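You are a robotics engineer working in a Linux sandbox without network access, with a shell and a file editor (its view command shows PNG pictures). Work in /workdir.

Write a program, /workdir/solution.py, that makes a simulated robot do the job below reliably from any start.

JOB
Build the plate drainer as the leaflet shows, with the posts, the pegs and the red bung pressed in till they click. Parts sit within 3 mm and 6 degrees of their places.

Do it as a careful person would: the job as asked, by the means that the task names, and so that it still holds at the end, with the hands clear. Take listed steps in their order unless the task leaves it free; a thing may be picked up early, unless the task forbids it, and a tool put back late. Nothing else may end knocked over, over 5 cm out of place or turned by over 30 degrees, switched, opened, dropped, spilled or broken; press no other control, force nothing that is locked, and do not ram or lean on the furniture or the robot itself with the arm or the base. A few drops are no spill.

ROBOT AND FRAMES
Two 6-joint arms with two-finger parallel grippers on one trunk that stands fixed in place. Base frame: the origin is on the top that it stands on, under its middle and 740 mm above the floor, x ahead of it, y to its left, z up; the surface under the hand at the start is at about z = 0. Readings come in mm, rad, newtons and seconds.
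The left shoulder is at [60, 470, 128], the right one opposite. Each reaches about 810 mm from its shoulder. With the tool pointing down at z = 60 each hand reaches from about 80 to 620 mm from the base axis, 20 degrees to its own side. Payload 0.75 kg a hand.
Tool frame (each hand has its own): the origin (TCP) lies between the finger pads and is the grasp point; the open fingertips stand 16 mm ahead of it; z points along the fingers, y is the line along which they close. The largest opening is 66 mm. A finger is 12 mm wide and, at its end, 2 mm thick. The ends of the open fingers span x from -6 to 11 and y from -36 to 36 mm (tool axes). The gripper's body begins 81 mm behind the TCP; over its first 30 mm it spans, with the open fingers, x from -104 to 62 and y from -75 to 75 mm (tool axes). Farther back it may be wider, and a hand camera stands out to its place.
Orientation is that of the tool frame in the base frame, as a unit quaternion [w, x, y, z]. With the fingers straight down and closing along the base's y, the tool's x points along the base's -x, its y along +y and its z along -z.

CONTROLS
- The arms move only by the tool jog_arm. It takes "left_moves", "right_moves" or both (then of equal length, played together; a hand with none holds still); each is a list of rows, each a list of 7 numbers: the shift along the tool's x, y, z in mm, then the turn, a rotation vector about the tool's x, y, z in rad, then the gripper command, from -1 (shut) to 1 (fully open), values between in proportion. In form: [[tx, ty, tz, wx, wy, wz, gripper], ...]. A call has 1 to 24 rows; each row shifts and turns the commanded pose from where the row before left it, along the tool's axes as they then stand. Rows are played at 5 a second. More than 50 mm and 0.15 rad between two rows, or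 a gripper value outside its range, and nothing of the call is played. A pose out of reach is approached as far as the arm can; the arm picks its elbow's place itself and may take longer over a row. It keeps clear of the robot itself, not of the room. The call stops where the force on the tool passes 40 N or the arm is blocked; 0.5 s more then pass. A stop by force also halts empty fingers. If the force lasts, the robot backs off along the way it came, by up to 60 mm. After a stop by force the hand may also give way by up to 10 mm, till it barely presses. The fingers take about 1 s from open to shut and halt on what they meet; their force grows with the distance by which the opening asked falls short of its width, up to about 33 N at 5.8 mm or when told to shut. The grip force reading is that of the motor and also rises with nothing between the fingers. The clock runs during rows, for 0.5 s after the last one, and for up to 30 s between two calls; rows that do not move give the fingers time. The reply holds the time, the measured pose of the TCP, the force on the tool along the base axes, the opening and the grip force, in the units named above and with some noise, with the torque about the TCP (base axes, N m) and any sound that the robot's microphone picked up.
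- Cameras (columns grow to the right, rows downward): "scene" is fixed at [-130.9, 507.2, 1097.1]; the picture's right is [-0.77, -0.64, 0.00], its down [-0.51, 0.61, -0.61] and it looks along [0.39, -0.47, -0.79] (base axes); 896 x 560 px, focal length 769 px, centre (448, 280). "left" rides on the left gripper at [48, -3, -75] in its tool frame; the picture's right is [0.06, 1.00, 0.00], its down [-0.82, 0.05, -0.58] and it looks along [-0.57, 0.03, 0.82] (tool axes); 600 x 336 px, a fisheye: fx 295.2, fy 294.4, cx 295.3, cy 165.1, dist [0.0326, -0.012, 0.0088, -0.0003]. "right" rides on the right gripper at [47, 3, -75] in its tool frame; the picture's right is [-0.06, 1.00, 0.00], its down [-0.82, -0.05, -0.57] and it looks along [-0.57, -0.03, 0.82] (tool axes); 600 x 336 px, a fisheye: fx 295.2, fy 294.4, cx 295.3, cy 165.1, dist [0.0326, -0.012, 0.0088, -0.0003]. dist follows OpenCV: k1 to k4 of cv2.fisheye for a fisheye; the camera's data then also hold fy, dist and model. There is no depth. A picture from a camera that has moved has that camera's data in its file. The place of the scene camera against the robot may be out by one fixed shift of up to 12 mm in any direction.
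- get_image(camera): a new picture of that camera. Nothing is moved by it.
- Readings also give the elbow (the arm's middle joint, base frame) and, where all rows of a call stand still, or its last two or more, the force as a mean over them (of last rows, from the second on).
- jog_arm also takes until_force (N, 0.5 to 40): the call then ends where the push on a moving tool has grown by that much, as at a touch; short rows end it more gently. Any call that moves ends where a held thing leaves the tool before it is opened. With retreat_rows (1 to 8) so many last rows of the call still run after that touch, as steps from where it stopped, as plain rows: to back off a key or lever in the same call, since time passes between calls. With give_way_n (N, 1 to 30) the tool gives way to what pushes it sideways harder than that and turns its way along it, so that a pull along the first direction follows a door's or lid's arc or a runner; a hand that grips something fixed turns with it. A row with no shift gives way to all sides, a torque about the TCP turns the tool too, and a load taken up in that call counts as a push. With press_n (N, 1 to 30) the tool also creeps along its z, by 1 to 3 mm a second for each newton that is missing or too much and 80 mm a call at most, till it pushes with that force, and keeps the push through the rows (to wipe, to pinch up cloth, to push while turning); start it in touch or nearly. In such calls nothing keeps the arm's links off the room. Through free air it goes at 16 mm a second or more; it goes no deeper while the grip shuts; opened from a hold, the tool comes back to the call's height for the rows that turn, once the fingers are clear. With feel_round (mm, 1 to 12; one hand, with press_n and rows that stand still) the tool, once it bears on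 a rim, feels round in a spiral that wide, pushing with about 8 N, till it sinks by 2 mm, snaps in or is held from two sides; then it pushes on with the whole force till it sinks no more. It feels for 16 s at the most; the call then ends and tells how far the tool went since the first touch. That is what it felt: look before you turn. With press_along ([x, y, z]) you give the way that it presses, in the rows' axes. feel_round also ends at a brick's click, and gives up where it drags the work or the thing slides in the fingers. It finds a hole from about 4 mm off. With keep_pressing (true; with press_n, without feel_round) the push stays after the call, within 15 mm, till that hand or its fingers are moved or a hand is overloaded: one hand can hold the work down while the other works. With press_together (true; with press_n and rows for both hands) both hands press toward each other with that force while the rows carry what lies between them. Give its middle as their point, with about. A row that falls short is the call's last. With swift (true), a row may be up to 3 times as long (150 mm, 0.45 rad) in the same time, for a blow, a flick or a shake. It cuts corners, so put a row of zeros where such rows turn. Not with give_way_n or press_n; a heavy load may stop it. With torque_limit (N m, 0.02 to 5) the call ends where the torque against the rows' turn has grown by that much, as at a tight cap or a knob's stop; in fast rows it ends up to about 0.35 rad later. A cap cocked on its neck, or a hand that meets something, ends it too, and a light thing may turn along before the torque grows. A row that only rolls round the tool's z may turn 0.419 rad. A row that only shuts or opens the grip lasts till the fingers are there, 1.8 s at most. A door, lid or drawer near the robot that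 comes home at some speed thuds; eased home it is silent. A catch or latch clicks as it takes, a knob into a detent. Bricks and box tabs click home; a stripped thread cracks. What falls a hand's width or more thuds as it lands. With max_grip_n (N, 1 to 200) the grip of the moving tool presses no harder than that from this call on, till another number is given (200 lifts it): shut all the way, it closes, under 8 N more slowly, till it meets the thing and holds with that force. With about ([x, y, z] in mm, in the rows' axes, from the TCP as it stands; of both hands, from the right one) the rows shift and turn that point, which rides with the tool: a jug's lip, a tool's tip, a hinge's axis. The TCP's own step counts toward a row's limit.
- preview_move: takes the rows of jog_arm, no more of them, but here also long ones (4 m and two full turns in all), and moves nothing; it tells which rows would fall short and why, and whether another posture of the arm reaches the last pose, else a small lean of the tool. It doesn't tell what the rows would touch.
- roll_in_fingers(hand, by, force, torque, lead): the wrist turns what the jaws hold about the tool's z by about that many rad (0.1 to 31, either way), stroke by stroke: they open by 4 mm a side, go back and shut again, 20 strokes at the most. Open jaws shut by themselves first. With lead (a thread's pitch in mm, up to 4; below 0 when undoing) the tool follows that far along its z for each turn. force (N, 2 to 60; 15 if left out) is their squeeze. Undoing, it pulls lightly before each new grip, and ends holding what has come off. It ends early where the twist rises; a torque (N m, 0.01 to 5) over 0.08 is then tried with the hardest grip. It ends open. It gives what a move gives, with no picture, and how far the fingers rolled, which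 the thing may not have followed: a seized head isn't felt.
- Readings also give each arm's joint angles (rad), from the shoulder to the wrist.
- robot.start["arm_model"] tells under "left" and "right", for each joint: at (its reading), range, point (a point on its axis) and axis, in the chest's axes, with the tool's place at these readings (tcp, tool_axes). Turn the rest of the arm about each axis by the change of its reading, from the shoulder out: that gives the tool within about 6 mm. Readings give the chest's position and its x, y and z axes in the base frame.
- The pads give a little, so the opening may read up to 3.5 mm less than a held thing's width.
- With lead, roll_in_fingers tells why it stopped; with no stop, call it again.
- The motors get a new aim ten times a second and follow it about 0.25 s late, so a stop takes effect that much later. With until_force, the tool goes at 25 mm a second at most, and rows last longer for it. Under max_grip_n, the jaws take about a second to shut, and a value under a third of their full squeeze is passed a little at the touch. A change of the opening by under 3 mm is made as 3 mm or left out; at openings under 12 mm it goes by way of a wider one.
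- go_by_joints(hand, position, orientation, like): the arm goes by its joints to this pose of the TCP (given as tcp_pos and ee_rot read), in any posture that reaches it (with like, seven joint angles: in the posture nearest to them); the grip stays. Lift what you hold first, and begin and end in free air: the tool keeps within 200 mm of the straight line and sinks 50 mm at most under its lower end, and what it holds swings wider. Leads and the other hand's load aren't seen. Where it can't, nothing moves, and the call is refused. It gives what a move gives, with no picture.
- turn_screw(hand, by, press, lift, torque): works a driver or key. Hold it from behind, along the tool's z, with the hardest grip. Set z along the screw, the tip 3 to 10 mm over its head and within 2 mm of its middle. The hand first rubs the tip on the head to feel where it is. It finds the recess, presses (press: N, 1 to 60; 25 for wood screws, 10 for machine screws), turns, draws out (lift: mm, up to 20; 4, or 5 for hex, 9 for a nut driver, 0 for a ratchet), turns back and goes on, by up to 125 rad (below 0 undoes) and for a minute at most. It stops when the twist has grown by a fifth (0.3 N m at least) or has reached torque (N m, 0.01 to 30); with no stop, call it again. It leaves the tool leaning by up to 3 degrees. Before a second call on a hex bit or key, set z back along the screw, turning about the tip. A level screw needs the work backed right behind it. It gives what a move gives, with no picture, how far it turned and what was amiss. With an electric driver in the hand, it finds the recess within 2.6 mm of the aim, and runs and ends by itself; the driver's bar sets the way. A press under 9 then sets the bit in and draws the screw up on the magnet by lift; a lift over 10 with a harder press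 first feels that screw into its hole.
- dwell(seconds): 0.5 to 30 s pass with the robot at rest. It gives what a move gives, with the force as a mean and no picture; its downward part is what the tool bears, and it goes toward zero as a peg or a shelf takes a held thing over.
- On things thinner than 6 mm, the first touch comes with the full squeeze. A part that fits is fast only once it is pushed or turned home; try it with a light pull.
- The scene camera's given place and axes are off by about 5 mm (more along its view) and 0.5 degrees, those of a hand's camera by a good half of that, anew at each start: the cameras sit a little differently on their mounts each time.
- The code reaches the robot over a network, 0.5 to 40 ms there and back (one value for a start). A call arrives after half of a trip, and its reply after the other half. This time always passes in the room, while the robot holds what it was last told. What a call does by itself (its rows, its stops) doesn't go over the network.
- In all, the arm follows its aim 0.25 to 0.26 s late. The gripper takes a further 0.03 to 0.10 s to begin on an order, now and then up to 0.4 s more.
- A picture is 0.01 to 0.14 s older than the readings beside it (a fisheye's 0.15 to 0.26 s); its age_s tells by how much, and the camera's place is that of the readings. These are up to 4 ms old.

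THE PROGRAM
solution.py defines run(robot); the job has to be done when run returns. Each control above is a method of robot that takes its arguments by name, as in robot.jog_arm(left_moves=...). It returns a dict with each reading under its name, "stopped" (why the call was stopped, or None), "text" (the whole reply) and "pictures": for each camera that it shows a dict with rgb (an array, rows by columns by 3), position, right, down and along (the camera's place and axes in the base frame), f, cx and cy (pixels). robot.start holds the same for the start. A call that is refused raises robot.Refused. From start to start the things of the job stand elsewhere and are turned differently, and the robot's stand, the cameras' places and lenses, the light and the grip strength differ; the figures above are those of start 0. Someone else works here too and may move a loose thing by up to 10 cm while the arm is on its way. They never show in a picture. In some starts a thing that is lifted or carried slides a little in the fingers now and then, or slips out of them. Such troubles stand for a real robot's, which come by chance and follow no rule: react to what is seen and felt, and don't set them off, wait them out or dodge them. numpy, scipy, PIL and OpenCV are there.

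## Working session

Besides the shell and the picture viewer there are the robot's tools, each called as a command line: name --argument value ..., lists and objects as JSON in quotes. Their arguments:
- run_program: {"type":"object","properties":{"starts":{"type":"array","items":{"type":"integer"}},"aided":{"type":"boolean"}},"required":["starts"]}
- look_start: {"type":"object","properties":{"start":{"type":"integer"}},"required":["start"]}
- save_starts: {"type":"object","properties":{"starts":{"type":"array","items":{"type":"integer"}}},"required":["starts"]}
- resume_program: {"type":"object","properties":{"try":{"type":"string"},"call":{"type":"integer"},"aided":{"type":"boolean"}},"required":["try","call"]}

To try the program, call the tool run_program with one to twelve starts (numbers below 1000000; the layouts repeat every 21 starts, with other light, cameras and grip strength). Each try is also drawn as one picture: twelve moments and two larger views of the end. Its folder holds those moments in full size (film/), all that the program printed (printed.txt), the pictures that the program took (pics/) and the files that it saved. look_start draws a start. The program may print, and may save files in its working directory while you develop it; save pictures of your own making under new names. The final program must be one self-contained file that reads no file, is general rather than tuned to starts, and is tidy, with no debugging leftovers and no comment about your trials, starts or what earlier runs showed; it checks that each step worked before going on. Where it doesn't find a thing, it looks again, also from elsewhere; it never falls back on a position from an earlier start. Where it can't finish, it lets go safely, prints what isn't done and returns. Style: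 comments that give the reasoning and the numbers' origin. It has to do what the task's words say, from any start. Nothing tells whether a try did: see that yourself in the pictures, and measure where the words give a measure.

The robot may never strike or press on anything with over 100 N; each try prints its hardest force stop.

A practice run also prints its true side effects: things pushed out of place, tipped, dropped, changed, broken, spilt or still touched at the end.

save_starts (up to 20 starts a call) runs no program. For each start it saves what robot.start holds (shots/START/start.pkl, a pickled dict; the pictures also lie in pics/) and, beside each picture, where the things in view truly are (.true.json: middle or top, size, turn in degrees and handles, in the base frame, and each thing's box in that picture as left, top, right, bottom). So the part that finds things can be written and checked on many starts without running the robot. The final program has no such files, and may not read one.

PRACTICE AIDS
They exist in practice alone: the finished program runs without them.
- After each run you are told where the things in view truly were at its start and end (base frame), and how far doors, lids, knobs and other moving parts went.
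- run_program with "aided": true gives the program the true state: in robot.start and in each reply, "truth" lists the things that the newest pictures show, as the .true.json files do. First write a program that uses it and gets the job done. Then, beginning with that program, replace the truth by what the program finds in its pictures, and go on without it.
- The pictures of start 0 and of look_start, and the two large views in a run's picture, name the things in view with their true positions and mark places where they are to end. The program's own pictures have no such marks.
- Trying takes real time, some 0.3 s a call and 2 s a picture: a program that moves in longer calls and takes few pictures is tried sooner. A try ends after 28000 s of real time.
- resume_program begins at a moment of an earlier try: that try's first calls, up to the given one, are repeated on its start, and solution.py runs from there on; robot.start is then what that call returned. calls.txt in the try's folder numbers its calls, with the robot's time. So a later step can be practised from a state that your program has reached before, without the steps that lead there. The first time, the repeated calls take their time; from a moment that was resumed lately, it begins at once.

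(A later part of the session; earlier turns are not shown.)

```bash
cd /workdir && ls -la . src runs && cat build.sh rec.py && cat src/00_head.py src/10_geometry.py src/20_shape.py
```

```text
.:
total 248
drwxr-xr-x  8 agent agent   4096 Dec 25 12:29 .
drwxr-xr-x 22 root  root    4096 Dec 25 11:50 ..
-rw-r--r--  1 agent agent   1038 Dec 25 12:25 an1.py
-rw-r--r--  1 agent agent   1235 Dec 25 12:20 an2.py
-rw-r--r--  1 agent agent   1245 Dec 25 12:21 an3.py
-rw-r--r--  1 agent agent    912 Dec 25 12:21 an4.py
-rw-r--r--  1 agent agent    970 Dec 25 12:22 an5.py
-rw-r--r--  1 agent agent    881 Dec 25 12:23 an6.py
-rw-r--r--  1 agent agent   1567 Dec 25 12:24 an7.py
-rw-r--r--  1 agent agent   4708 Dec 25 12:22 b0.pkl
-rw-r--r--  1 agent agent   5357 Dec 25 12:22 b1.pkl
-rw-r--r--  1 agent agent   5357 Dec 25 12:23 b2.pkl
-rwxr-xr-x  1 agent agent    230 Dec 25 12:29 build.sh
-rw-r--r--  1 agent agent   4306 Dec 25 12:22 dv.py
-rw-r--r--  1 agent agent    976 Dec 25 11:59 geo.py
-rw-r--r--  1 agent agent 122383 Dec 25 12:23 k0.pkl
-rw-r--r--  1 agent agent    983 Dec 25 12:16 kin0.py
-rw-r--r--  1 agent agent   1564 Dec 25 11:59 lib0.py
-rw-r--r--  1 agent agent   2479 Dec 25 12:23 mdl.py
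-rw-r--r--  1 agent agent    469 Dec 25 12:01 mont.py
drwxr-xr-x  2 agent agent   4096 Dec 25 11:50 pics
-rw-r--r--  1 agent agent    869 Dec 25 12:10 rec.py
drwxr-xr-x  6 agent agent   4096 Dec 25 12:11 runs
drwxr-xr-x 22 agent agent   4096 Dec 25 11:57 shots
-rw-r--r--  1 agent agent   3956 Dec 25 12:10 solution.py
drwxr-xr-x  2 agent agent   4096 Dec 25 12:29 src
drwxr-xr-x  3 agent agent   4096 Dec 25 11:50 start0
-rw-r--r--  1 agent agent    483 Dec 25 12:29 t1.py
drwxr-xr-x  2 agent agent   4096 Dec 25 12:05 v

runs:
total 24
drwxr-xr-x 6 agent agent 4096 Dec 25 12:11 .
drwxr-xr-x 8 agent agent 4096 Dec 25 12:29 ..
drwxr-xr-x 3 agent agent 4096 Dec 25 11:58 002_start1
drwxr-xr-x 4 agent agent 4096 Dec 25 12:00 003_start0
drwxr-xr-x 4 agent agent 4096 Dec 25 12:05 004_start0
drwxr-xr-x 5 agent agent 4096 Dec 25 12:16 005_start0

src:
total 68
drwxr-xr-x 2 agent agent  4096 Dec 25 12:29 .
drwxr-xr-x 8 agent agent  4096 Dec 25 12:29 ..
-rw-r--r-- 1 agent agent   109 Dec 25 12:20 00_head.py
-rw-r--r-- 1 agent agent  2030 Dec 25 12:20 10_geometry.py
-rw-r--r-- 1 agent agent  6898 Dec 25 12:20 20_shape.py
-rw-r--r-- 1 agent agent 10787 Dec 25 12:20 30_photo.py
-rw-r--r-- 1 agent agent  1981 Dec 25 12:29 40_parts.py
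-rw-r--r-- 1 agent agent  2267 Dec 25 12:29 50_hand.py
-rw-r--r-- 1 agent agent 12546 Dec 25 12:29 55_arm.py
-rw-r--r-- 1 agent agent  4266 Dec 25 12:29 60_chart.py
#!/bin/bash
# usage: build.sh [experiment file]; without it the final program is built
cd /workdir
if [ -n "$1" ]; then cat src/*.py rec.py "$@" > solution.py; else cat src/*.py > solution.py; fi
python3 -m py_compile solution.py
class Rec:
    """Development wrapper: records every call and reply."""
    def __init__(s,robot):
        import time
        s._r=robot;s.start=robot.start;s.Refused=robot.Refused;s.log=[('start',{},s._strip(robot.start))];s._t=time.time()
    def _strip(s,o):
        o=dict(o);o['pictures']={c:{k:v for k,v in p.items() if k!='rgb'} for c,p in o.get('pictures',{}).items()};return o
    def __getattr__(s,n):
        def f(**k):
            o=getattr(s._r,n)(**k);s.log.append((n,k,s._strip(o)))
            for c,p in o.get('pictures',{}).items():
                import cv2,os
                os.makedirs('im',exist_ok=True);cv2.imwrite(f'im/{len(s.log)-1:04d}_{c}.png',p['rgb'][...,::-1])
            return o
        return f
    def save(s):
        import pickle,time
        pickle.dump(s.log,open('log.pkl','wb'));print('real time',round(time.time()-s._t))
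"""Builds the plate drainer."""

import cv2
import numpy as np
from scipy.spatial.transform import Rotation

# ---------------------------------------------------------------------------------------------
# Geometry. Lengths are in mm, angles in rad; a pose is a 4 x 4 matrix.
# ---------------------------------------------------------------------------------------------

X, Y, Z = np.eye(3)
DEG = np.pi / 180


def unit(v):
    v = np.asarray(v, float)
    return v / np.maximum(np.linalg.norm(v, axis=-1, keepdims=True), 1e-12)


def dots(a, b):
    return np.einsum("...i,...i->...", a, b)


def rotation(vector):
    return cv2.Rodrigues(np.array(vector, float))[0]


def rotation_vector(matrix):
    return Rotation.from_matrix(matrix).as_rotvec()


def pose(position=(0, 0, 0), axes=np.eye(3)):
    result = np.eye(4)
    result[:3, :3], result[:3, 3] = axes, position
    return result


def shift(x=0.0, y=0.0, z=0.0):
    return pose((x, y, z))


def spin(axis, angle):
    return pose(axes=rotation(np.asarray(axis) * angle))


def nudge(six):
    """The pose given by a shift and a rotation vector."""
    return pose(six[:3], rotation(six[3:]))


def six_of(t):
    return np.r_[t[:3, 3], rotation_vector(t[:3, :3])]


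def inverse(t):
    return pose(-t[:3, :3].T @ t[:3, 3], t[:3, :3].T)


def moved(t, points):
    return np.asarray(points, float) @ t[:3, :3].T + t[:3, 3]


def carry(t):
    """The matrix that restates a small nudge made in frame t in the frame that t is given in."""
    result = np.zeros((6, 6))
    result[:3, :3] = result[3:, 3:] = t[:3, :3]
    result[:3, 3:] = np.cross(t[:3, 3], t[:3, :3].T).T
    return result


def heading(t):
    return np.arctan2(t[1, 0], t[0, 0])


def on_table(x, y, yaw, z=0.0):
    return shift(x, y, z) @ spin(Z, yaw)


def tilt(t):
    return np.arccos(np.clip(t[2, 2], -1, 1))


def wrap(angle, period=2 * np.pi):
    return (angle + period / 2) % period - period / 2


def spread(mm, degrees):
    """A covariance of a pose from standard deviations (one number or three for each kind)."""
    return np.diag(np.r_[np.ones(3) * mm, np.ones(3) * degrees * DEG] ** 2)


# ---------------------------------------------------------------------------------------------
# Shapes: the edges of a thing that a camera can follow, and the solids that hide other edges.
# ---------------------------------------------------------------------------------------------

# A cue weighs red, green and blue so that the thing comes out higher than what lies behind it.
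ANY, BRIGHT, DARK, BLUISH, REDDISH, GREENISH, TEALISH, YELLOWISH = range(8)
CUES = unit([(0, 0, 0), (1, 1, 1), (-1, -1, -1), (-1, 0, 1), (2, -1.5, -0.5), (-1.4, 2, -0.6),
             (-2, 1, 1), (0.7, 1.3, -2)])


class Shape:
    """Sample points on the edges of a rigid thing, in its own frame.

    A sharp edge has a tangent and the normals of its two faces. The outline of a round bar is
    kept as a point on the axis with a signed radius, since it moves with the viewpoint.
    """

    def __init__(self):
        self.samples = np.zeros((0, 14))    # point, tangent, two normals, radius, cue
        self.bars = np.zeros((0, 7))        # solid cylinders: two ends, radius
        self.boxes = np.zeros((0, 6))       # solid boxes: lowest and highest corner

    def add(self, points, tangent, face_a, face_b, radius, cue):
        rows = np.zeros((len(points), 14))
        rows[:, :3], rows[:, 3:6] = points, unit(tangent)
        rows[:, 6:9], rows[:, 9:12] = unit(face_a), unit(face_b)
        rows[:, 12], rows[:, 13] = radius, cue
        self.samples = np.vstack([self.samples, rows])

    @staticmethod
    def between(a, b, step):
        a, b = np.asarray(a, float), np.asarray(b, float)
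        count = max(1, int(round(np.linalg.norm(b - a) / step)))
        return a + np.outer((np.arange(count) + 0.5) / count, b - a), b - a

    def line(self, a, b, face_a, face_b, cue, step=5.0):
        self.add(*self.between(a, b, step), face_a, face_b, 0, cue)

    def outline(self, a, b, radius, cue, step=4.0):
        for sign in (1, -1):
            self.add(*self.between(a, b, step), Z, Z, sign * radius, cue)

    def ring(self, centre, radius, face_a, face_b, cue, count=16, keep=None):
        """A level circle; the faces' normals are given as (outward, upward)."""
        angles = (np.arange(count) + 0.5) * 2 * np.pi / count
        out = np.c_[np.cos(angles), np.sin(angles), np.zeros(count)]
        if keep is not None:
            out = out[keep(out)]
        self.add(np.asarray(centre) + radius * out, np.cross(Z, out), face_a[0] * out + face_a[1] * Z,
                 face_b[0] * out + face_b[1] * Z, 0, cue)

    def frame(self, half_x, half_y, z, face, sign, cue, centre=(0, 0), step=5.0):
        """A level rectangle between a face with normal `face` and walls that look out or in."""
        middle = np.r_[centre, z]
        for out, along, far, long in ((X, Y, half_x, half_y), (Y, X, half_y, half_x)):
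            for side in (1, -1):
                at = middle + side * far * out
                self.line(at - (long - 1) * along, at + (long - 1) * along, face, sign * side * out, cue, step)

    def solid_bar(self, a, b, radius):
        self.bars = np.vstack([self.bars, np.r_[a, b, radius]])

    def solid_box(self, low, high):
        self.boxes = np.vstack([self.boxes, np.r_[low, high]])

    def solid_walls(self, half_x, half_y, thick, top, centre=(0, 0)):
        x, y = centre
        for side in (1, -1):
            xs = sorted((x + side * half_x, x + side * (half_x - thick)))
            ys = sorted((y + side * half_y, y + side * (half_y - thick)))
            self.solid_box((xs[0], y - half_y, 0), (xs[1], y + half_y, top))
            self.solid_box((x - half_x, ys[0], 0), (x + half_x, ys[1], top))

    def plus(self, other, offset=(0, 0, 0)):
        """This shape with another one added at an offset."""
        offset, result = np.asarray(offset, float), Shape()
        result.samples = np.vstack([self.samples, other.samples + np.r_[offset, np.zeros(11)]])
        result.bars = np.vstack([self.bars, other.bars + np.r_[offset, offset, 0]])
        result.boxes = np.vstack([self.boxes, other.boxes + np.r_[offset, offset]])
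        return result

    def facing(self, eye):
        """The edges turned to an eye: points, tangents, a way to the side the cue favours, cues
        and the samples' numbers."""
        point, tangent, face_a, face_b = (self.samples[:, i:i + 3].copy() for i in (0, 3, 6, 9))
        radius, cue = self.samples[:, 12], self.samples[:, 13].astype(int)
        sight = unit(eye - point)
        to_a, to_b = dots(face_a, sight), dots(face_b, sight)
        side = -(face_a + face_b)
        keep = np.maximum(to_a, to_b) > 0.12
        # Where both faces show, the one that looks upward is the brighter: the light is overhead.
        crease = np.minimum(to_a, to_b) > 0.05
        rise = face_a[:, 2] - face_b[:, 2]
        side[crease] = (np.sign(rise + 1e-6)[:, None] * (face_a - face_b))[crease]
        round_ = radius != 0
        cue = np.where(crease & ~round_, np.where(abs(rise) > 0.4, BRIGHT, ANY), cue)
        across = np.cross(tangent, sight)
        out = unit(across) * np.sign(radius)[:, None]
        point += out * abs(radius)[:, None]
        side[round_] = -out[round_]
        keep = np.where(round_, True, keep) & (np.linalg.norm(across, axis=1) > 0.15)
        return point[keep], tangent[keep], side[keep], cue[keep], np.flatnonzero(keep)

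    def hides(self, eye, points, grow, slack):
        """Which points lie more than `slack` behind one of the solids, grown by `grow`."""
        length = np.linalg.norm(points - eye, axis=1)[:, None]
        ray = (points - eye) / length
        hidden = np.zeros(len(points), bool)
        with np.errstate(divide="ignore", invalid="ignore"):
            if len(self.boxes):
                a = (self.boxes[:, :3] - grow - eye) / ray[:, None]
                b = (self.boxes[:, 3:] + grow - eye) / ray[:, None]
                enter, leave = np.minimum(a, b).max(2), np.maximum(a, b).min(2)
                hidden |= ((enter < leave) & (leave > 0) & (enter < length - slack)).any(1)
            if len(self.bars):
                axis = self.bars[:, 3:6] - self.bars[:, :3]
                long = np.linalg.norm(axis, axis=1)
                axis, start = axis / long[:, None], eye - self.bars[:, :3]
                climb, height = ray @ axis.T, dots(start, axis)
                square, mixed = 1 - climb ** 2, ray @ start.T - climb * height
                rest = dots(start, start) - height ** 2 - (self.bars[:, 6] + grow) ** 2
                root = np.sqrt(mixed ** 2 - square * rest)
                a, b = (-grow - height) / climb, (long + grow - height) / climb
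                enter = np.maximum((-mixed - root) / square, np.minimum(a, b))
                leave = np.minimum((-mixed + root) / square, np.maximum(a, b))
                hidden |= ((enter < leave) & (leave > 0) & (enter < length - slack)).any(1)
        return hidden
```

```bash
cd /workdir && cat src/30_photo.py src/40_parts.py src/50_hand.py
```

```text
# ---------------------------------------------------------------------------------------------
# Pictures, and fitting a shape to the edges in one.
# ---------------------------------------------------------------------------------------------

class Fit:
    """A shape's pose in the camera's frame, how firmly the picture holds it, and how well it fits."""

    def __init__(self, place, information=np.zeros((6, 6)), count=0, support=0.0, on_edge=None):
        self.place, self.information = place, information
        self.count, self.support, self.on_edge = count, support, on_edge


class Photo:
    def __init__(self, picture):
        self.focal = np.array([picture["f"], picture.get("fy", picture["f"])], float)
        self.centre = np.array([picture["cx"], picture["cy"]], float)
        self.bend = picture.get("dist")
        self.rgb = cv2.GaussianBlur(np.asarray(picture["rgb"], np.float32), (0, 0), 0.6)
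        self.size = np.array(self.rgb.shape[1::-1])
        self.clear = np.zeros(self.rgb.shape[:2], np.uint8)
        self.clear[3:-3, 3:-3] = 1
        self.maps = {}

    def bent(self, angle):
        """OpenCV's fisheye model: the factor by which the lens stretches an angle off its axis."""
        a, k = np.minimum(angle, 1.4) ** 2, self.bend
        return 1 + a * (k[0] + a * (k[1] + a * (k[2] + a * k[3])))

    def project(self, points):
        if self.bend is None:
            return points[..., :2] / np.maximum(points[..., 2:], 1e-3) * self.focal + self.centre
        off = np.hypot(points[..., 0], points[..., 1]) + 1e-9
        angle = np.arctan2(off, points[..., 2])
        return points[..., :2] * (angle * self.bent(angle) / off)[..., None] * self.focal + self.centre

    def rays(self, pixels):
        flat = (np.asarray(pixels, float) - self.centre) / self.focal
        if self.bend is None:
            return unit(np.concatenate([flat, np.ones_like(flat[..., :1])], -1))
        angle = off = np.linalg.norm(flat, axis=-1, keepdims=True) + 1e-9
        for _ in range(6):
            angle = off / self.bent(angle)
        return np.concatenate([flat * np.sin(angle) / off, np.cos(angle)], -1)

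    def cover(self, corners, margin):
        """Rule out the part of the picture behind a convex body."""
        i, j = np.triu_indices(len(corners), 1)
        share = np.linspace(0, 1, 7)[:, None, None]
        pixels = self.project(corners[i] * share + corners[j] * (1 - share)).reshape(-1, 2)
        hull = cv2.convexHull(pixels.round().astype(np.int32))
        cv2.fillConvexPoly(self.clear, hull, 0)
        cv2.polylines(self.clear, [hull], True, 0, 2 * margin)

    def shows(self, pixels):
        at = np.clip(pixels.round().astype(int), 0, self.size - 1)
        return self.clear[at[..., 1], at[..., 0]] > 0

    def edges(self, shape, place, others=()):
        """The shape's edge points in view: points, pixels, normals in the picture, cues, numbers."""
        eye = inverse(place)[:3, 3]
        point, tangent, side, cue, number = shape.facing(eye)
        seen = moved(place, point)
        pixel = self.project(seen)
        keep = np.flatnonzero(self.shows(pixel))
        keep = keep[~shape.hides(eye, point[keep], -0.2, 3.5)]
        for other, other_place in others:
            back = inverse(other_place)
            keep = keep[~other.hides(back[:3, 3], moved(back, seen[keep]), 1.0, 4.0)]
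        point, pixel = point[keep], pixel[keep]
        along = unit(self.project(moved(place, point + 0.1 * tangent[keep])) - pixel)
        normal = along[:, ::-1] * (1, -1)
        inward = dots(normal, self.project(moved(place, point + 0.1 * side[keep])) - pixel)
        return point, pixel, normal * np.where(inward < 0, -1, 1)[:, None], cue[keep], number[keep]

    def slopes(self, place, point):
        """How each point's pixel moves with a nudge of the shape: points x 2 x 6."""
        pixel = self.project(moved(place, point))
        by_shift = np.stack([self.project(moved(place, point + 0.01 * e)) - pixel for e in (X, Y, Z)], 2) / 0.01
        return np.concatenate([by_shift, np.cross(point[:, None], by_shift)], 2)

    @staticmethod
    def edginess(slope, level, cue):
        """Contrast per pixel, counted only where the colour changes the way the cue expects."""
        size = np.linalg.norm(slope, axis=-1) / (level.mean(-1) + 25)
        change = slope / (level + 25)
        agree = dots(change, CUES[cue]) / (np.linalg.norm(change, axis=-1) + 1e-6)
        return size * np.where(cue == ANY, 1.0, np.clip(agree / 0.2, 0, 1))

    def crossings(self, pixel, normal, cue, reach):
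        """Along each normal: where edges cross it (px) and how clear each is (0 to 1)."""
        steps = np.arange(-reach - 1, reach + 1.01, 0.5)
        line = pixel[:, None] + normal[:, None] * steps[:, None]
        profile = 0
        for aside in (-1.2, 0, 1.2):
            at = (line + aside * (normal[:, ::-1] * (1, -1))[:, None]).astype(np.float32)
            profile = profile + cv2.remap(self.rgb, at, None, cv2.INTER_CUBIC, borderMode=cv2.BORDER_REPLICATE) / 3
        slope = profile[:, 2:] - profile[:, :-2]
        level = cv2.blur(profile, (9, 1))[:, 1:-1]
        clear = self.edginess(slope, level, cue[:, None]) * self.shows(line[:, 1:-1])
        size = np.linalg.norm(slope, axis=2)
        before, here, after = size[:, :-2], size[:, 1:-1], size[:, 2:]
        peak = (here > before) & (here >= after)
        where = steps[2:-2] + 0.25 * peak * (before - after) / np.minimum(before - 2 * here + after, -1e-6)
        clear = clear[:, 1:-1] ** 2
        # The cameras' grain gives contrasts of about 0.02 a pixel; a plain edge gives 0.1 or more.
        return where, peak * clear / (clear + 0.06 ** 2)

    def fit(self, shape, guess, doubt, others=(), reach=6.0, start=None):
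        """Pull a shape onto the edges within `reach` px, held by the guess and its covariance."""
        place = guess if start is None else start
        hold = np.linalg.inv(doubt)
        for span in (reach, max(3.0, reach / 2), 2.5):
            point, pixel, normal, cue, number = self.edges(shape, place, others)
            if len(point) < 6:
                return Fit(guess)
            rows = np.einsum("ni,nij->nj", normal, self.slopes(place, point))
            where, clear = self.crossings(pixel, normal, cue, span)
            astray, step = six_of(inverse(guess) @ place), np.zeros(6)
            for width in np.geomspace(span * 0.6, max(0.7, span / 6), 6):
                miss = where - (rows @ step)[:, None]
                weights = clear * np.exp(-0.5 * (miss / width) ** 2)
                best = np.arange(len(point)), weights.argmax(1)
                # Neighbouring points share their errors, so each counts as good to 1.2 px only.
                weight = weights[best] / max(1.2, width) ** 2
                information = (rows.T * weight) @ rows
                step = np.linalg.solve(information + hold, rows.T @ (weight * where[best]) - hold @ astray)
            place = place @ nudge(step)
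        on_edge = np.full(len(shape.samples), np.nan)
        on_edge[number] = weights[best]
        return Fit(place, information, len(point), weights[best].mean(), on_edge)

    def edge_map(self, cue, blur):
        """For 12 directions: how near each pixel is to an edge that suits the cue."""
        if (cue, blur) not in self.maps:
            small = cv2.resize(self.rgb, None, fx=0.5, fy=0.5, interpolation=cv2.INTER_AREA)
            clear = self.clear[::2, ::2][:small.shape[0], :small.shape[1]]
            level = cv2.blur(small, (3, 3))
            dx, dy = (cv2.Sobel(small, -1, *d, scale=1 / 8) for d in ((1, 0), (0, 1)))
            angles = np.arange(12) * np.pi / 6
            layers = np.array([self.edginess(dx * np.cos(a) + dy * np.sin(a), level, cue) for a in angles])
            layers = layers * (layers > 0.88 * layers.max(0)) * clear
            layers = (layers ** 2 / (layers ** 2 + 0.08 ** 2)).astype(np.float32)
            disc = cv2.getStructuringElement(cv2.MORPH_ELLIPSE, (2 * blur - 1,) * 2)
            for layer in layers:
                layer[:] = cv2.GaussianBlur(cv2.dilate(layer, disc), (0, 0), 0.7 * blur)
                # Clutter has edges everywhere, so only what stands out from the surroundings counts.
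                layer -= 0.7 * cv2.blur(layer, (8 * blur + 5,) * 2)
            self.maps[cue, blur] = layers * clear
        return self.maps[cue, blur]

    def search(self, shape, guess, doubt, others=(), tries=4000):
        """Find a shape whose pose is too unsure for fit(): score random poses, then fit the best."""
        point, pixel, normal, cue, _ = self.edges(shape, guess, others)
        if len(point) < 6:
            return Fit(guess)
        root = np.linalg.cholesky(doubt)
        slopes = self.slopes(guess, point).reshape(-1, 6) @ root
        sizes, ways = np.linalg.eigh(slopes.T @ slopes / len(point))
        sizes = np.sqrt(np.maximum(sizes, 1e-9))    # px of movement for each independent way to err
        if sizes[-1] < 2.5:
            return self.fit(shape, guess, doubt, others)
        random = np.random.default_rng(0)
        some = random.permutation(len(point))[:220]
        point, cue = point[some], cue[some]
        layer = np.round(np.arctan2(normal[some, 1], normal[some, 0]) * 6 / np.pi).astype(int) % 12

        def scores(draws, blur):
            steps = draws @ ways.T @ root.T
            turned = Rotation.from_rotvec(steps[:, 3:]).as_matrix() @ point.T
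            seen = moved(guess, turned.transpose(0, 2, 1) + steps[:, None, :3]).astype(np.float32)
            at = np.clip((self.project(seen) / 2 + 0.25).astype(int), 0, self.size // 2 - 1)
            total = sum(self.edge_map(c, blur)[layer[cue == c], at[:, cue == c, 1], at[:, cue == c, 0]].sum(1)
                        for c in np.unique(cue))
            return total / len(point) - 0.002 * (draws ** 2).sum(1)

        def leaders(draws, blur, count):
            draws = draws[np.argsort(-scores(draws, blur))]
            chosen = []
            while len(draws) and len(chosen) < count:
                chosen.append(draws[0])
                draws = draws[np.linalg.norm((draws - draws[0]) * sizes, axis=1) > 2.5 * blur]
            return np.array(chosen)

        best = leaders(1.2 * random.normal(size=(tries, 6)), 3, 25)
        for blur, scatter, count in ((3, 4.0, 15), (2, 2.5, 8), (1, 1.5, 5), (1, 0.8, 3)):
            draws = np.repeat(best, 1200 // len(best), 0)
            draws += random.normal(size=draws.shape) * np.minimum(scatter / sizes, 0.6)
            best = leaders(np.vstack([best, draws]), blur, count)
        fits = [self.fit(shape, guess, doubt, others, 5.0, guess @ nudge(root @ ways @ b)) for b in best]
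        return max(fits, key=lambda f: f.support * f.count ** 0.5)


# ---------------------------------------------------------------------------------------------
# The kit. Dimensions were measured on close-up pictures. Each part's origin is the middle of
# its foot. The base's x runs from the drain to the caddy, its y toward the pegs.
# ---------------------------------------------------------------------------------------------

FLOOR = 6.0                                                     # the base's inner floor
HOOP_XS = [-96.0 + 26 * i for i in range(6)]
LEG = 45.0                                                      # half the span of a hoop's legs
PEG_SOCKETS = [(70.0, 48.0), (108.0, 48.0)]
CORNERS = [(-134.0, 84.0), (-134.0, -84.0), (134.0, 84.0), (134.0, -84.0)]
DRAIN = (-128.0, 0.0)
FENCE = (90.0, -32.0)


def base_shape():
    s = Shape()
    s.frame(150, 100, 19.7, Z, 1, BLUISH, step=7)
    s.frame(147.1, 97.1, 19.7, Z, -1, BRIGHT, step=7)
    s.frame(150, 100, 0, -Z, 1, BLUISH, step=9)
    s.solid_walls(150, 100, 3, 20)
    s.solid_box((-150, -100, 0), (150, 100, FLOOR))
    s.frame(32.8, 39.8, 21.7, Z, 1, BRIGHT, FENCE)
    s.frame(30.1, 37.1, 21.7, Z, -1, BRIGHT, FENCE)
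    s.solid_walls(33, 40, 3, 22, FENCE)
    for x in HOOP_XS[:5]:
        for side in (1, -1):
            s.line((x + 13 + side * 1.15, -55, 11), (x + 13 + side * 1.15, 55, 11), Z, side * X, BRIGHT, 12)
    # Sockets: place, height, outer radius, bore's radius. Each bore has a chamfer 1.1 mm deep.
    sockets = ([(x, y, 32, 7.4, 2.8) for x in HOOP_XS for y in (LEG, -LEG)] + [(*DRAIN, 16, 11.5, 7.1)]
               + [(*p, 26, 8.4, 4.1) for p in PEG_SOCKETS] + [(*p, 28, 10.5, 6.0) for p in CORNERS])
    for x, y, top, outer, bore in sockets:
        s.ring((x, y, top), outer, (0, 1), (1, 0), BRIGHT)
        s.ring((x, y, top - 1.1), bore, (-1, 1), (-1, 0), BRIGHT, 12)
        s.outline((x, y, FLOOR + 1), (x, y, top - 2), outer, ANY, 6)
        s.solid_bar((x, y, 0), (x, y, top - 1.6), outer)
    return s


BASE = base_shape()


# ---------------------------------------------------------------------------------------------
# The gripper, in the tool's frame. A finger's points are given from the plane of its pad.
# ---------------------------------------------------------------------------------------------

OPEN = 66.0
PAD_X, TIP_Z = 3.5, 16.0        # the middle of the fingertips' ends
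# Two convex bodies that together cover a finger as its camera sees it: blade and knuckle.
FINGER_BODIES = [
    np.array([(8.5, 0, 16), (-1, 0, 16), (8.8, 2.5, 16), (21, 32, -47), (-28, 7.5, -57), (-22, 45, -57), (15, 8, -57)]),
    np.array([(x, y, z) for y in (6, 26) for x, z in ((29, -52), (26, -46), (18, -46), (24, -62), (10, -70))])]


def finger_outline(gap):
    """The three edges of each fingertip that stand out dark against the room."""
    s, to_camera = Shape(), np.array([0.5, 0, -0.9])
    for side in (1, -1):
        mirror, pad = np.array([1, side, 1]), side * gap / 2 * Y
        for a, b, inward in (((8.8, 3.1, 14.9), (14.9, 18, -16.9), -Z), ((7.8, -0.1, 15.9), (-0.7, -0.1, 15.9), Y),
                             ((-0.7, -0.1, 15.9), (-20.7, 5.5, -36.9), Y)):
            s.add(*s.between(a * mirror + pad, b * mirror + pad, 1.5), to_camera, -to_camera - inward * mirror, 0, DARK)
    return s


def hand_balls(gap):
    """Balls (x, y, z, radius) that fill the gripper, for keeping it off things."""
    balls = []
    for z in (14.5, 12, 9, 5, 0, -7, -16, -27, -40, -54):
        back = TIP_Z - z
        inner, outer = 0.1 * max(back - 10, 0), 2.5 + 0.42 * back
        radius, half = (outer - inner) / 2, 4.5 + 0.34 * back
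        for x in np.linspace(radius - half, half - radius, max(2, int(half / radius) + 1)):
            balls += [(x + PAD_X - 0.03 * back, side * (gap / 2 + inner + radius), z, radius) for side in (1, -1)]
    balls += [(x, y, -94, 15) for x in (-12, 12) for y in range(-60, 61, 15)]           # the fingers' slide
    balls += [(0, 0, z, 34) for z in (-115, -145, -175, -200)]                           # motor and wrist
    balls += [(50, 0, -80, 15), (34, 0, -95, 15)]                                        # camera
    balls += [(-50, 0, -140, 22), (-82, 0, -116, 28), (-90, 0, -140, 30)]                # bracket
    return np.array(balls)
```

```bash
cd /workdir && cat src/55_arm.py src/60_chart.py
```

```text
# ---------------------------------------------------------------------------------------------
# An arm: its kinematics, the errors of these, and moves that allow for the joints' friction.
# ---------------------------------------------------------------------------------------------

class Trouble(Exception):
    """A step did not work out; the caller may try it another way."""


class Chain:
    """The arm as robot.start describes it: six revolute joints."""

    JOINTS = [0, 1, 3, 4, 5, 6]     # the third entry of the readings is no joint

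    def __init__(self, start, side):
        model, chest = start["arm_model"][side], pose(start["chest position"])
        self.home, self.limits = np.array(model["at"])[self.JOINTS], np.array(model["range"])[self.JOINTS]
        self.axes = unit(np.array(model["axis"])[self.JOINTS])
        self.points = moved(chest, np.array(model["point"])[self.JOINTS])
        self.tool = chest @ pose(model["tcp"], Rotation.from_matrix(np.transpose(model["tool_axes"])).as_matrix())

    def forward(self, angles):
        """The tool's pose, and each joint's axis and a point on it."""
        turned, shifted, axes, points = np.eye(3), np.zeros(3), np.zeros((6, 3)), np.zeros((6, 3))
        for i in range(6):
            axes[i], points[i] = turned @ self.axes[i], turned @ self.points[i] + shifted
            turned = turned @ rotation(self.axes[i] * (angles[i] - self.home[i]))
            shifted = points[i] - turned @ self.points[i]
        return pose(shifted, turned) @ self.tool, axes, points

    def slopes(self, angles):
        """The tool's pose and its Jacobian (base axes)."""
        tool, axes, points = self.forward(angles)
        return tool, np.vstack([np.cross(axes, tool[:3, 3] - points).T, axes.T])


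def pose_error(goal, now):
    return np.r_[goal[:3, 3] - now[:3, 3], cv2.Rodrigues(goal[:3, :3] @ now[:3, :3].T)[0].ravel()]


def blend(a, b, share):
    error = pose_error(b, a) * share
    return pose(a[:3, 3] + error[:3], rotation(error[3:]) @ a[:3, :3])


class Arm:
    # What the readings don't know, as standard deviations: where the arm's foot stands, the
    # joints' zeros, the gripper's seat on the wrist, and the sag of shoulder, elbow and wrist.
    ERRORS = np.r_[[5] * 3, [0.6 * DEG] * 3, np.array([3, 3, 3, 4, 4, 4]) * DEG, [0.7] * 3, [0.4 * DEG] * 3,
                   [0.5 * DEG] * 3]
    # How far a joint's command must lead it before it moves (rad), from small reversing steps.
    SLACK = np.array([2.5, 11.5, 6.0, 2.5, 3.0, 4.5]) * 1e-3
    # With a straighter elbow, friction alone reads as 40 N and stops the move.
    STRAIGHTEST = 0.5

    def __init__(self, robot, side):
        self.robot, self.side, self.chain = robot, side, Chain(robot.start, side)
        self.errors = np.zeros(len(self.ERRORS))
        self.opening, self.sounds = OPEN, ""
        self.slack, self.way = self.SLACK.copy(), np.zeros(6)
        self.read(robot.start)
        self.restart_command()
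        picture = robot.start["pictures"][side]
        self.mount = inverse(self.chain.tool) @ camera_pose(picture)

    def read(self, reply):
        """Take in a reply. The joint angles are rounded, so the finer TCP position refines them."""
        angles = np.array(reply[self.side + "_joint angles"])[Chain.JOINTS]
        tool, slopes = self.chain.slopes(angles)
        w, x, y, z = reply[self.side + "_ee_rot"]
        error = pose_error(pose(reply[self.side + "_tcp_pos"], Rotation.from_quat([x, y, z, w]).as_matrix()), tool)
        weighed = slopes.T / np.array([0.12] * 3 + [1e-3] * 3) ** 2
        self.angles = angles + np.linalg.solve(weighed @ slopes + np.eye(6) / 6e-4 ** 2, weighed @ error)
        self.gap, self.force = reply[self.side + "_finger_gap"], np.array(reply[self.side + "_contact_force"])

    def restart_command(self):
        self.command, self.lead = self.angles.copy(), np.zeros(6)
        self.way[:] = 0

    def true_pose(self, angles, errors=None):
        errors = self.errors if errors is None else errors
        tool, axes, points = self.chain.forward(angles)
        # Sag grows with how far the hand stands out from a joint, here in units of 400 mm.
        levers = dots(np.cross(tool[:3, 3] - 100 * tool[:3, 2] - points, -Z), axes) / 400
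        bent = angles + errors[6:12]
        bent[[1, 2, 4]] += errors[18:] * levers[[1, 2, 4]]
        foot = shift(*self.chain.points[0])
        return foot @ nudge(errors[:6]) @ inverse(foot) @ self.chain.forward(bent)[0] @ nudge(errors[12:18])

    @property
    def tool(self):
        return self.true_pose(self.angles)

    def posture(self, goal):
        """Joint angles for a tool pose, elbow up and wrist unflipped, by the nominal geometry."""
        shoulder, elbow, wrist = self.chain.points[[1, 2, 4]]
        upper, fore = np.linalg.norm(elbow - shoulder), np.linalg.norm(wrist - elbow)
        out = goal[:3, 3] - goal[:3, 2] * np.linalg.norm(self.chain.tool[:3, 3] - wrist) - shoulder
        far = np.linalg.norm(out)
        if not 150 < far < upper + fore - 2:
            return None

        def arm_angles(v):
            d = np.linalg.norm(v)
            rise = np.arcsin(v[2] / d) + np.arccos((upper ** 2 + d ** 2 - fore ** 2) / (2 * upper * d))
            bend = np.arccos((d ** 2 - upper ** 2 - fore ** 2) / (2 * upper * fore))
            return np.array([np.arctan2(v[1], v[0]) * self.chain.axes[0, 2], -rise, bend])

        angles = self.chain.home.copy()
        angles[:3] += arm_angles(out) - arm_angles(wrist - shoulder)
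        angles[3:5] = 0, self.chain.home[4]
        _, axes, points = self.chain.forward(angles)
        forearm = unit(points[4] - points[2])
        under = np.cross(axes[4], forearm)
        level = self.chain.home[4] - np.arccos(unit(wrist - elbow) @ self.chain.tool[:3, 2])
        angles[3] = np.arctan2(np.cross(under, goal[:3, 2]) @ axes[3], under @ goal[:3, 2])
        angles[4] = level + np.arccos(np.clip(forearm @ goal[:3, 2], -1, 1))
        tool, axes, _ = self.chain.forward(angles)
        angles[5] = wrap(angles[5] + np.arctan2(np.cross(tool[:3, 0], goal[:3, 0]) @ axes[5], tool[:3, 0] @ goal[:3, 0]))
        return angles

    def solve(self, goal, seed=None):
        """Joint readings at which the tool truly stands at a pose, or None if it is out of reach."""
        angles = self.posture(goal) if seed is None else seed.copy()
        if angles is None:
            return None
        for _ in range(12):
            error = pose_error(goal, self.true_pose(angles))
            if abs(error[:3]).max() < 0.03 and abs(error[3:]).max() < 2e-4:
                return angles
            step = np.linalg.lstsq(self.chain.slopes(angles + self.errors[6:12])[1], error, rcond=None)[0]
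            angles += step / max(1, abs(step).max() / 0.4)
        return None

    def ease(self, angles):
        """How far (rad) a posture is from the joints' ends, a straight elbow and a straight wrist."""
        if angles is None:
            return -1.0
        ends = np.minimum(angles - self.chain.limits[:, 0], self.chain.limits[:, 1] - angles).min()
        return min(ends - 0.1, angles[2] - self.STRAIGHTEST, angles[4] - 0.25)

    def play(self, commands, **options):
        """Send joint commands as rows of jog_arm, one row each."""
        grip = float(np.clip(2 * self.opening / OPEN - 1, -1, 1))
        for first in range(0, len(commands), 24):
            rows, here = [], self.chain.forward(self.command)[0]
            for command in commands[first:first + 24]:
                there = self.chain.forward(command)[0]
                rows.append([*six_of(inverse(here) @ there).tolist(), grip])
                here, self.command = there, command.copy()
            reply = self.robot.jog_arm(**{self.side + "_moves": rows}, **options)
            self.read(reply)
            self.sounds += reply["text"]
            if reply["stopped"]:
                self.restart_command()
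                raise Trouble(f"the {self.side} arm {reply['stopped']}")

    def follow(self, path, speed=200.0):
        """Run through joint postures. Each command leads by the slack in the way its joint goes."""
        before, way_before, commands = self.angles.copy(), self.way.copy(), []
        here, command, way = self.angles.copy(), self.command.copy(), np.zeros(6)
        for posture in path:
            going = abs(posture - here) > 6e-4
            way[going], here[going] = np.sign(posture - here)[going], posture[going]
            goal = np.where(going, posture + self.lead + way * self.slack, command)
            step = six_of(inverse(self.chain.forward(command)[0]) @ self.chain.forward(goal)[0])
            # jog_arm allows 50 mm and 0.15 rad a row, five rows a second.
            count = int(np.ceil(max(np.linalg.norm(step[:3]) / min(46, speed / 5 + 15), np.linalg.norm(step[3:]) / 0.14, 0.1)))
            commands += [command + (goal - command) * (i + 1) / count for i in range(count)]
            command = goal
        self.play(commands + [command])
        self.learn_friction(before, way_before, way)

    def learn_friction(self, before, way_before, way):
        """Update the middle of each joint's dead band from where the joint came to rest."""
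        lag, went = self.command - self.angles, self.angles - before
        surprise = lag - self.lead - way * self.slack
        slid = (way != 0) & (abs(went) > 1.5e-3)
        # A short step back measures the width of the band; a long one mostly the change in sag.
        back = slid & (way == -way_before) & (abs(went).max() < 0.08)
        self.slack[back] = np.clip(self.slack + 0.15 * way * surprise, 0.6 * self.SLACK, 1.5 * self.SLACK)[back]
        stuck = (way != 0) & ~slid
        self.lead[slid] = (lag - way * self.slack)[slid]
        self.lead[stuck] += (way * np.maximum(way * surprise, 0))[stuck]
        self.way[slid] = way[slid]

    def line(self, goals, speed=200.0, start=None):
        """The postures along straight lines through tool poses, a row's time apart."""
        angles = self.angles if start is None else start
        here, path = self.true_pose(angles), []
        for goal in goals:
            error = pose_error(goal, here)
            count = int(np.ceil(max(np.linalg.norm(error[:3]) / (speed / 5), np.linalg.norm(error[3:]) / 0.12, 0.1)))
            for i in range(count):
                angles = self.solve(blend(here, goal, (i + 1) / count), angles)
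                if self.ease(angles) < -0.09:
                    raise Trouble(f"a way is out of the {self.side} arm's reach")
                path.append(angles)
            here = goal
        return path

    def go(self, *goals, speed=200.0):
        self.follow(self.line(goals, speed), speed)

    def settle(self, goal, within, points=((0, 0, 0),), tries=6):
        """Creep up on a pose till the given points of the tool's frame are near their places."""
        for attempt in range(tries + 1):
            miss = moved(self.tool, points) - moved(goal, points)
            worst = np.linalg.norm(miss * (1, 1, 0.5), axis=1).max()
            if worst < within or attempt == tries:
                return worst
            self.go(goal)

    def open_to(self, opening, **options):
        self.opening = opening
        self.play([self.command] * 2, **options)

    def photograph(self):
        photo = Photo(self.robot.get_image(camera=self.side)["pictures"][self.side])
        photo.arm, photo.angles = self, self.angles.copy()
        for body in FINGER_BODIES:
            for side in (1, -1):
                photo.cover(moved(inverse(self.mount), (body + self.gap / 2 * Y) * (1, side, 1)), 3)
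        return photo

    def find_fingers(self, picture):
        """The camera sits some millimetres off its given place: measure that on the fingertips."""
        fit = Photo(picture).search(finger_outline(self.gap), inverse(self.mount), spread(2.5, 0.4), tries=1500)
        if fit.support > 0.6:
            self.mount = inverse(fit.place)
        return fit.support > 0.6


def camera_pose(picture):
    axes = np.transpose([picture["right"], picture["down"], picture["along"]])
    return pose(picture["position"], Rotation.from_matrix(axes).as_matrix())


def pointing(yaw=0.0, pitch=0.0, roll=0.0):
    """Tool axes, from degrees. At zero the fingers point down and the camera looks ahead (+x);
    pitch swings the fingers ahead, roll to the left, and yaw then turns it all to the left."""
    return rotation(Z * yaw * DEG) @ rotation(-Y * pitch * DEG) @ rotation(X * roll * DEG) @ np.diag([-1.0, 1, -1])


# ---------------------------------------------------------------------------------------------
# The chart: one Kalman filter for the errors of both arms and the places of things on the table.
# ---------------------------------------------------------------------------------------------

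class Chart:
    # What the model of an arm leaves unexplained in one picture, taken at the wrist.
    ARM_NOISE = spread(0.3, 0.08)

    def __init__(self, arms):
        self.arms, self.slots = arms, {}
        self.state, self.covariance = np.zeros(0), np.zeros((0, 0))
        for arm in arms:
            self.enter(arm, arm.errors, arm.ERRORS)

    def enter(self, key, values, deviations):
        """Start, or start again, the estimate for an arm or a thing."""
        if key not in self.slots:
            self.slots[key] = np.arange(len(values)) + len(self.state)
            self.state = np.pad(self.state, (0, len(values)))
            self.covariance = np.pad(self.covariance, (0, len(values)))
        slot = self.slots[key]
        self.state[slot] = values
        self.covariance[slot, :] = self.covariance[:, slot] = 0
        self.covariance[slot, slot] = np.square(deviations)

    def put(self, thing, place, mm, degrees):
        self.enter(thing, [*place[:2, 3], heading(place)], [mm, mm, degrees * DEG])

    def loosen(self, thing, mm, degrees):
        """The thing may have been nudged by about this much."""
        slot = self.slots[thing]
        self.covariance[slot, slot] += np.square([mm, mm, degrees * DEG])

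    def place(self, thing):
        return on_table(*self.state[self.slots[thing]])

    def camera(self, photo):
        return photo.arm.true_pose(photo.angles) @ photo.arm.mount

    def expect(self, photo, thing, state):
        """A thing's pose in the camera's frame, its slopes by the state, and the arm's own noise."""
        arm, slots = photo.arm, (self.slots[photo.arm], self.slots[thing])

        def view(x):
            return inverse(arm.true_pose(photo.angles, x[slots[0]]) @ arm.mount) @ on_table(*x[slots[1]])

        place, slopes = view(state), np.zeros((6, len(state)))
        for i in np.concatenate(slots):
            slopes[:, i] = six_of(inverse(place) @ view(state + 1e-5 * (np.arange(len(state)) == i))) / 1e-5
        wrist = carry(inverse(place) @ inverse(arm.mount) @ shift(0, 0, -100))
        return place, slopes, wrist @ self.ARM_NOISE @ wrist.T

    def guess(self, photo, thing):
        """Where a thing should show in a picture, and the covariance of that."""
        place, slopes, noise = self.expect(photo, thing, self.state)
        return place, slopes @ self.covariance @ slopes.T + noise

    def absorb(self, photo, thing, fit):
        """Update the chart by a fit. Returns False, changing nothing, if the two can't be squared."""
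        # However many edge points there are, the shapes themselves are good to about 0.1 mm only.
        error = np.linalg.inv(fit.information + np.linalg.inv(spread(300, 200))) + spread(0.1, 0.03)
        state = self.state
        for _ in range(3):
            place, slopes, noise = self.expect(photo, thing, state)
            news = six_of(inverse(place) @ fit.place) + slopes @ (state - self.state)
            trust = np.linalg.inv(slopes @ self.covariance @ slopes.T + noise + error)
            gain = self.covariance @ slopes.T @ trust
            state, last = self.state + gain @ news, state
            if abs(slopes @ (state - last))[:3].max() < 1.5:
                break
        if news @ trust @ news > 60:
            return False
        self.state, self.covariance = state, self.covariance - gain @ slopes @ self.covariance
        self.covariance = (self.covariance + self.covariance.T) / 2
        for arm in self.arms:
            arm.errors = self.state[self.slots[arm]]
        return True

    def rework(self, sightings):
        """Go through the first sightings again, now that the errors are known well enough to be
        treated as linear."""
        for arm in self.arms:
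            self.enter(arm, arm.errors, arm.ERRORS)
        for thing in {thing for _, thing, _ in sightings}:
            self.put(thing, self.place(thing), 30, 10)
        for sighting in sightings:
            self.absorb(*sighting)
```

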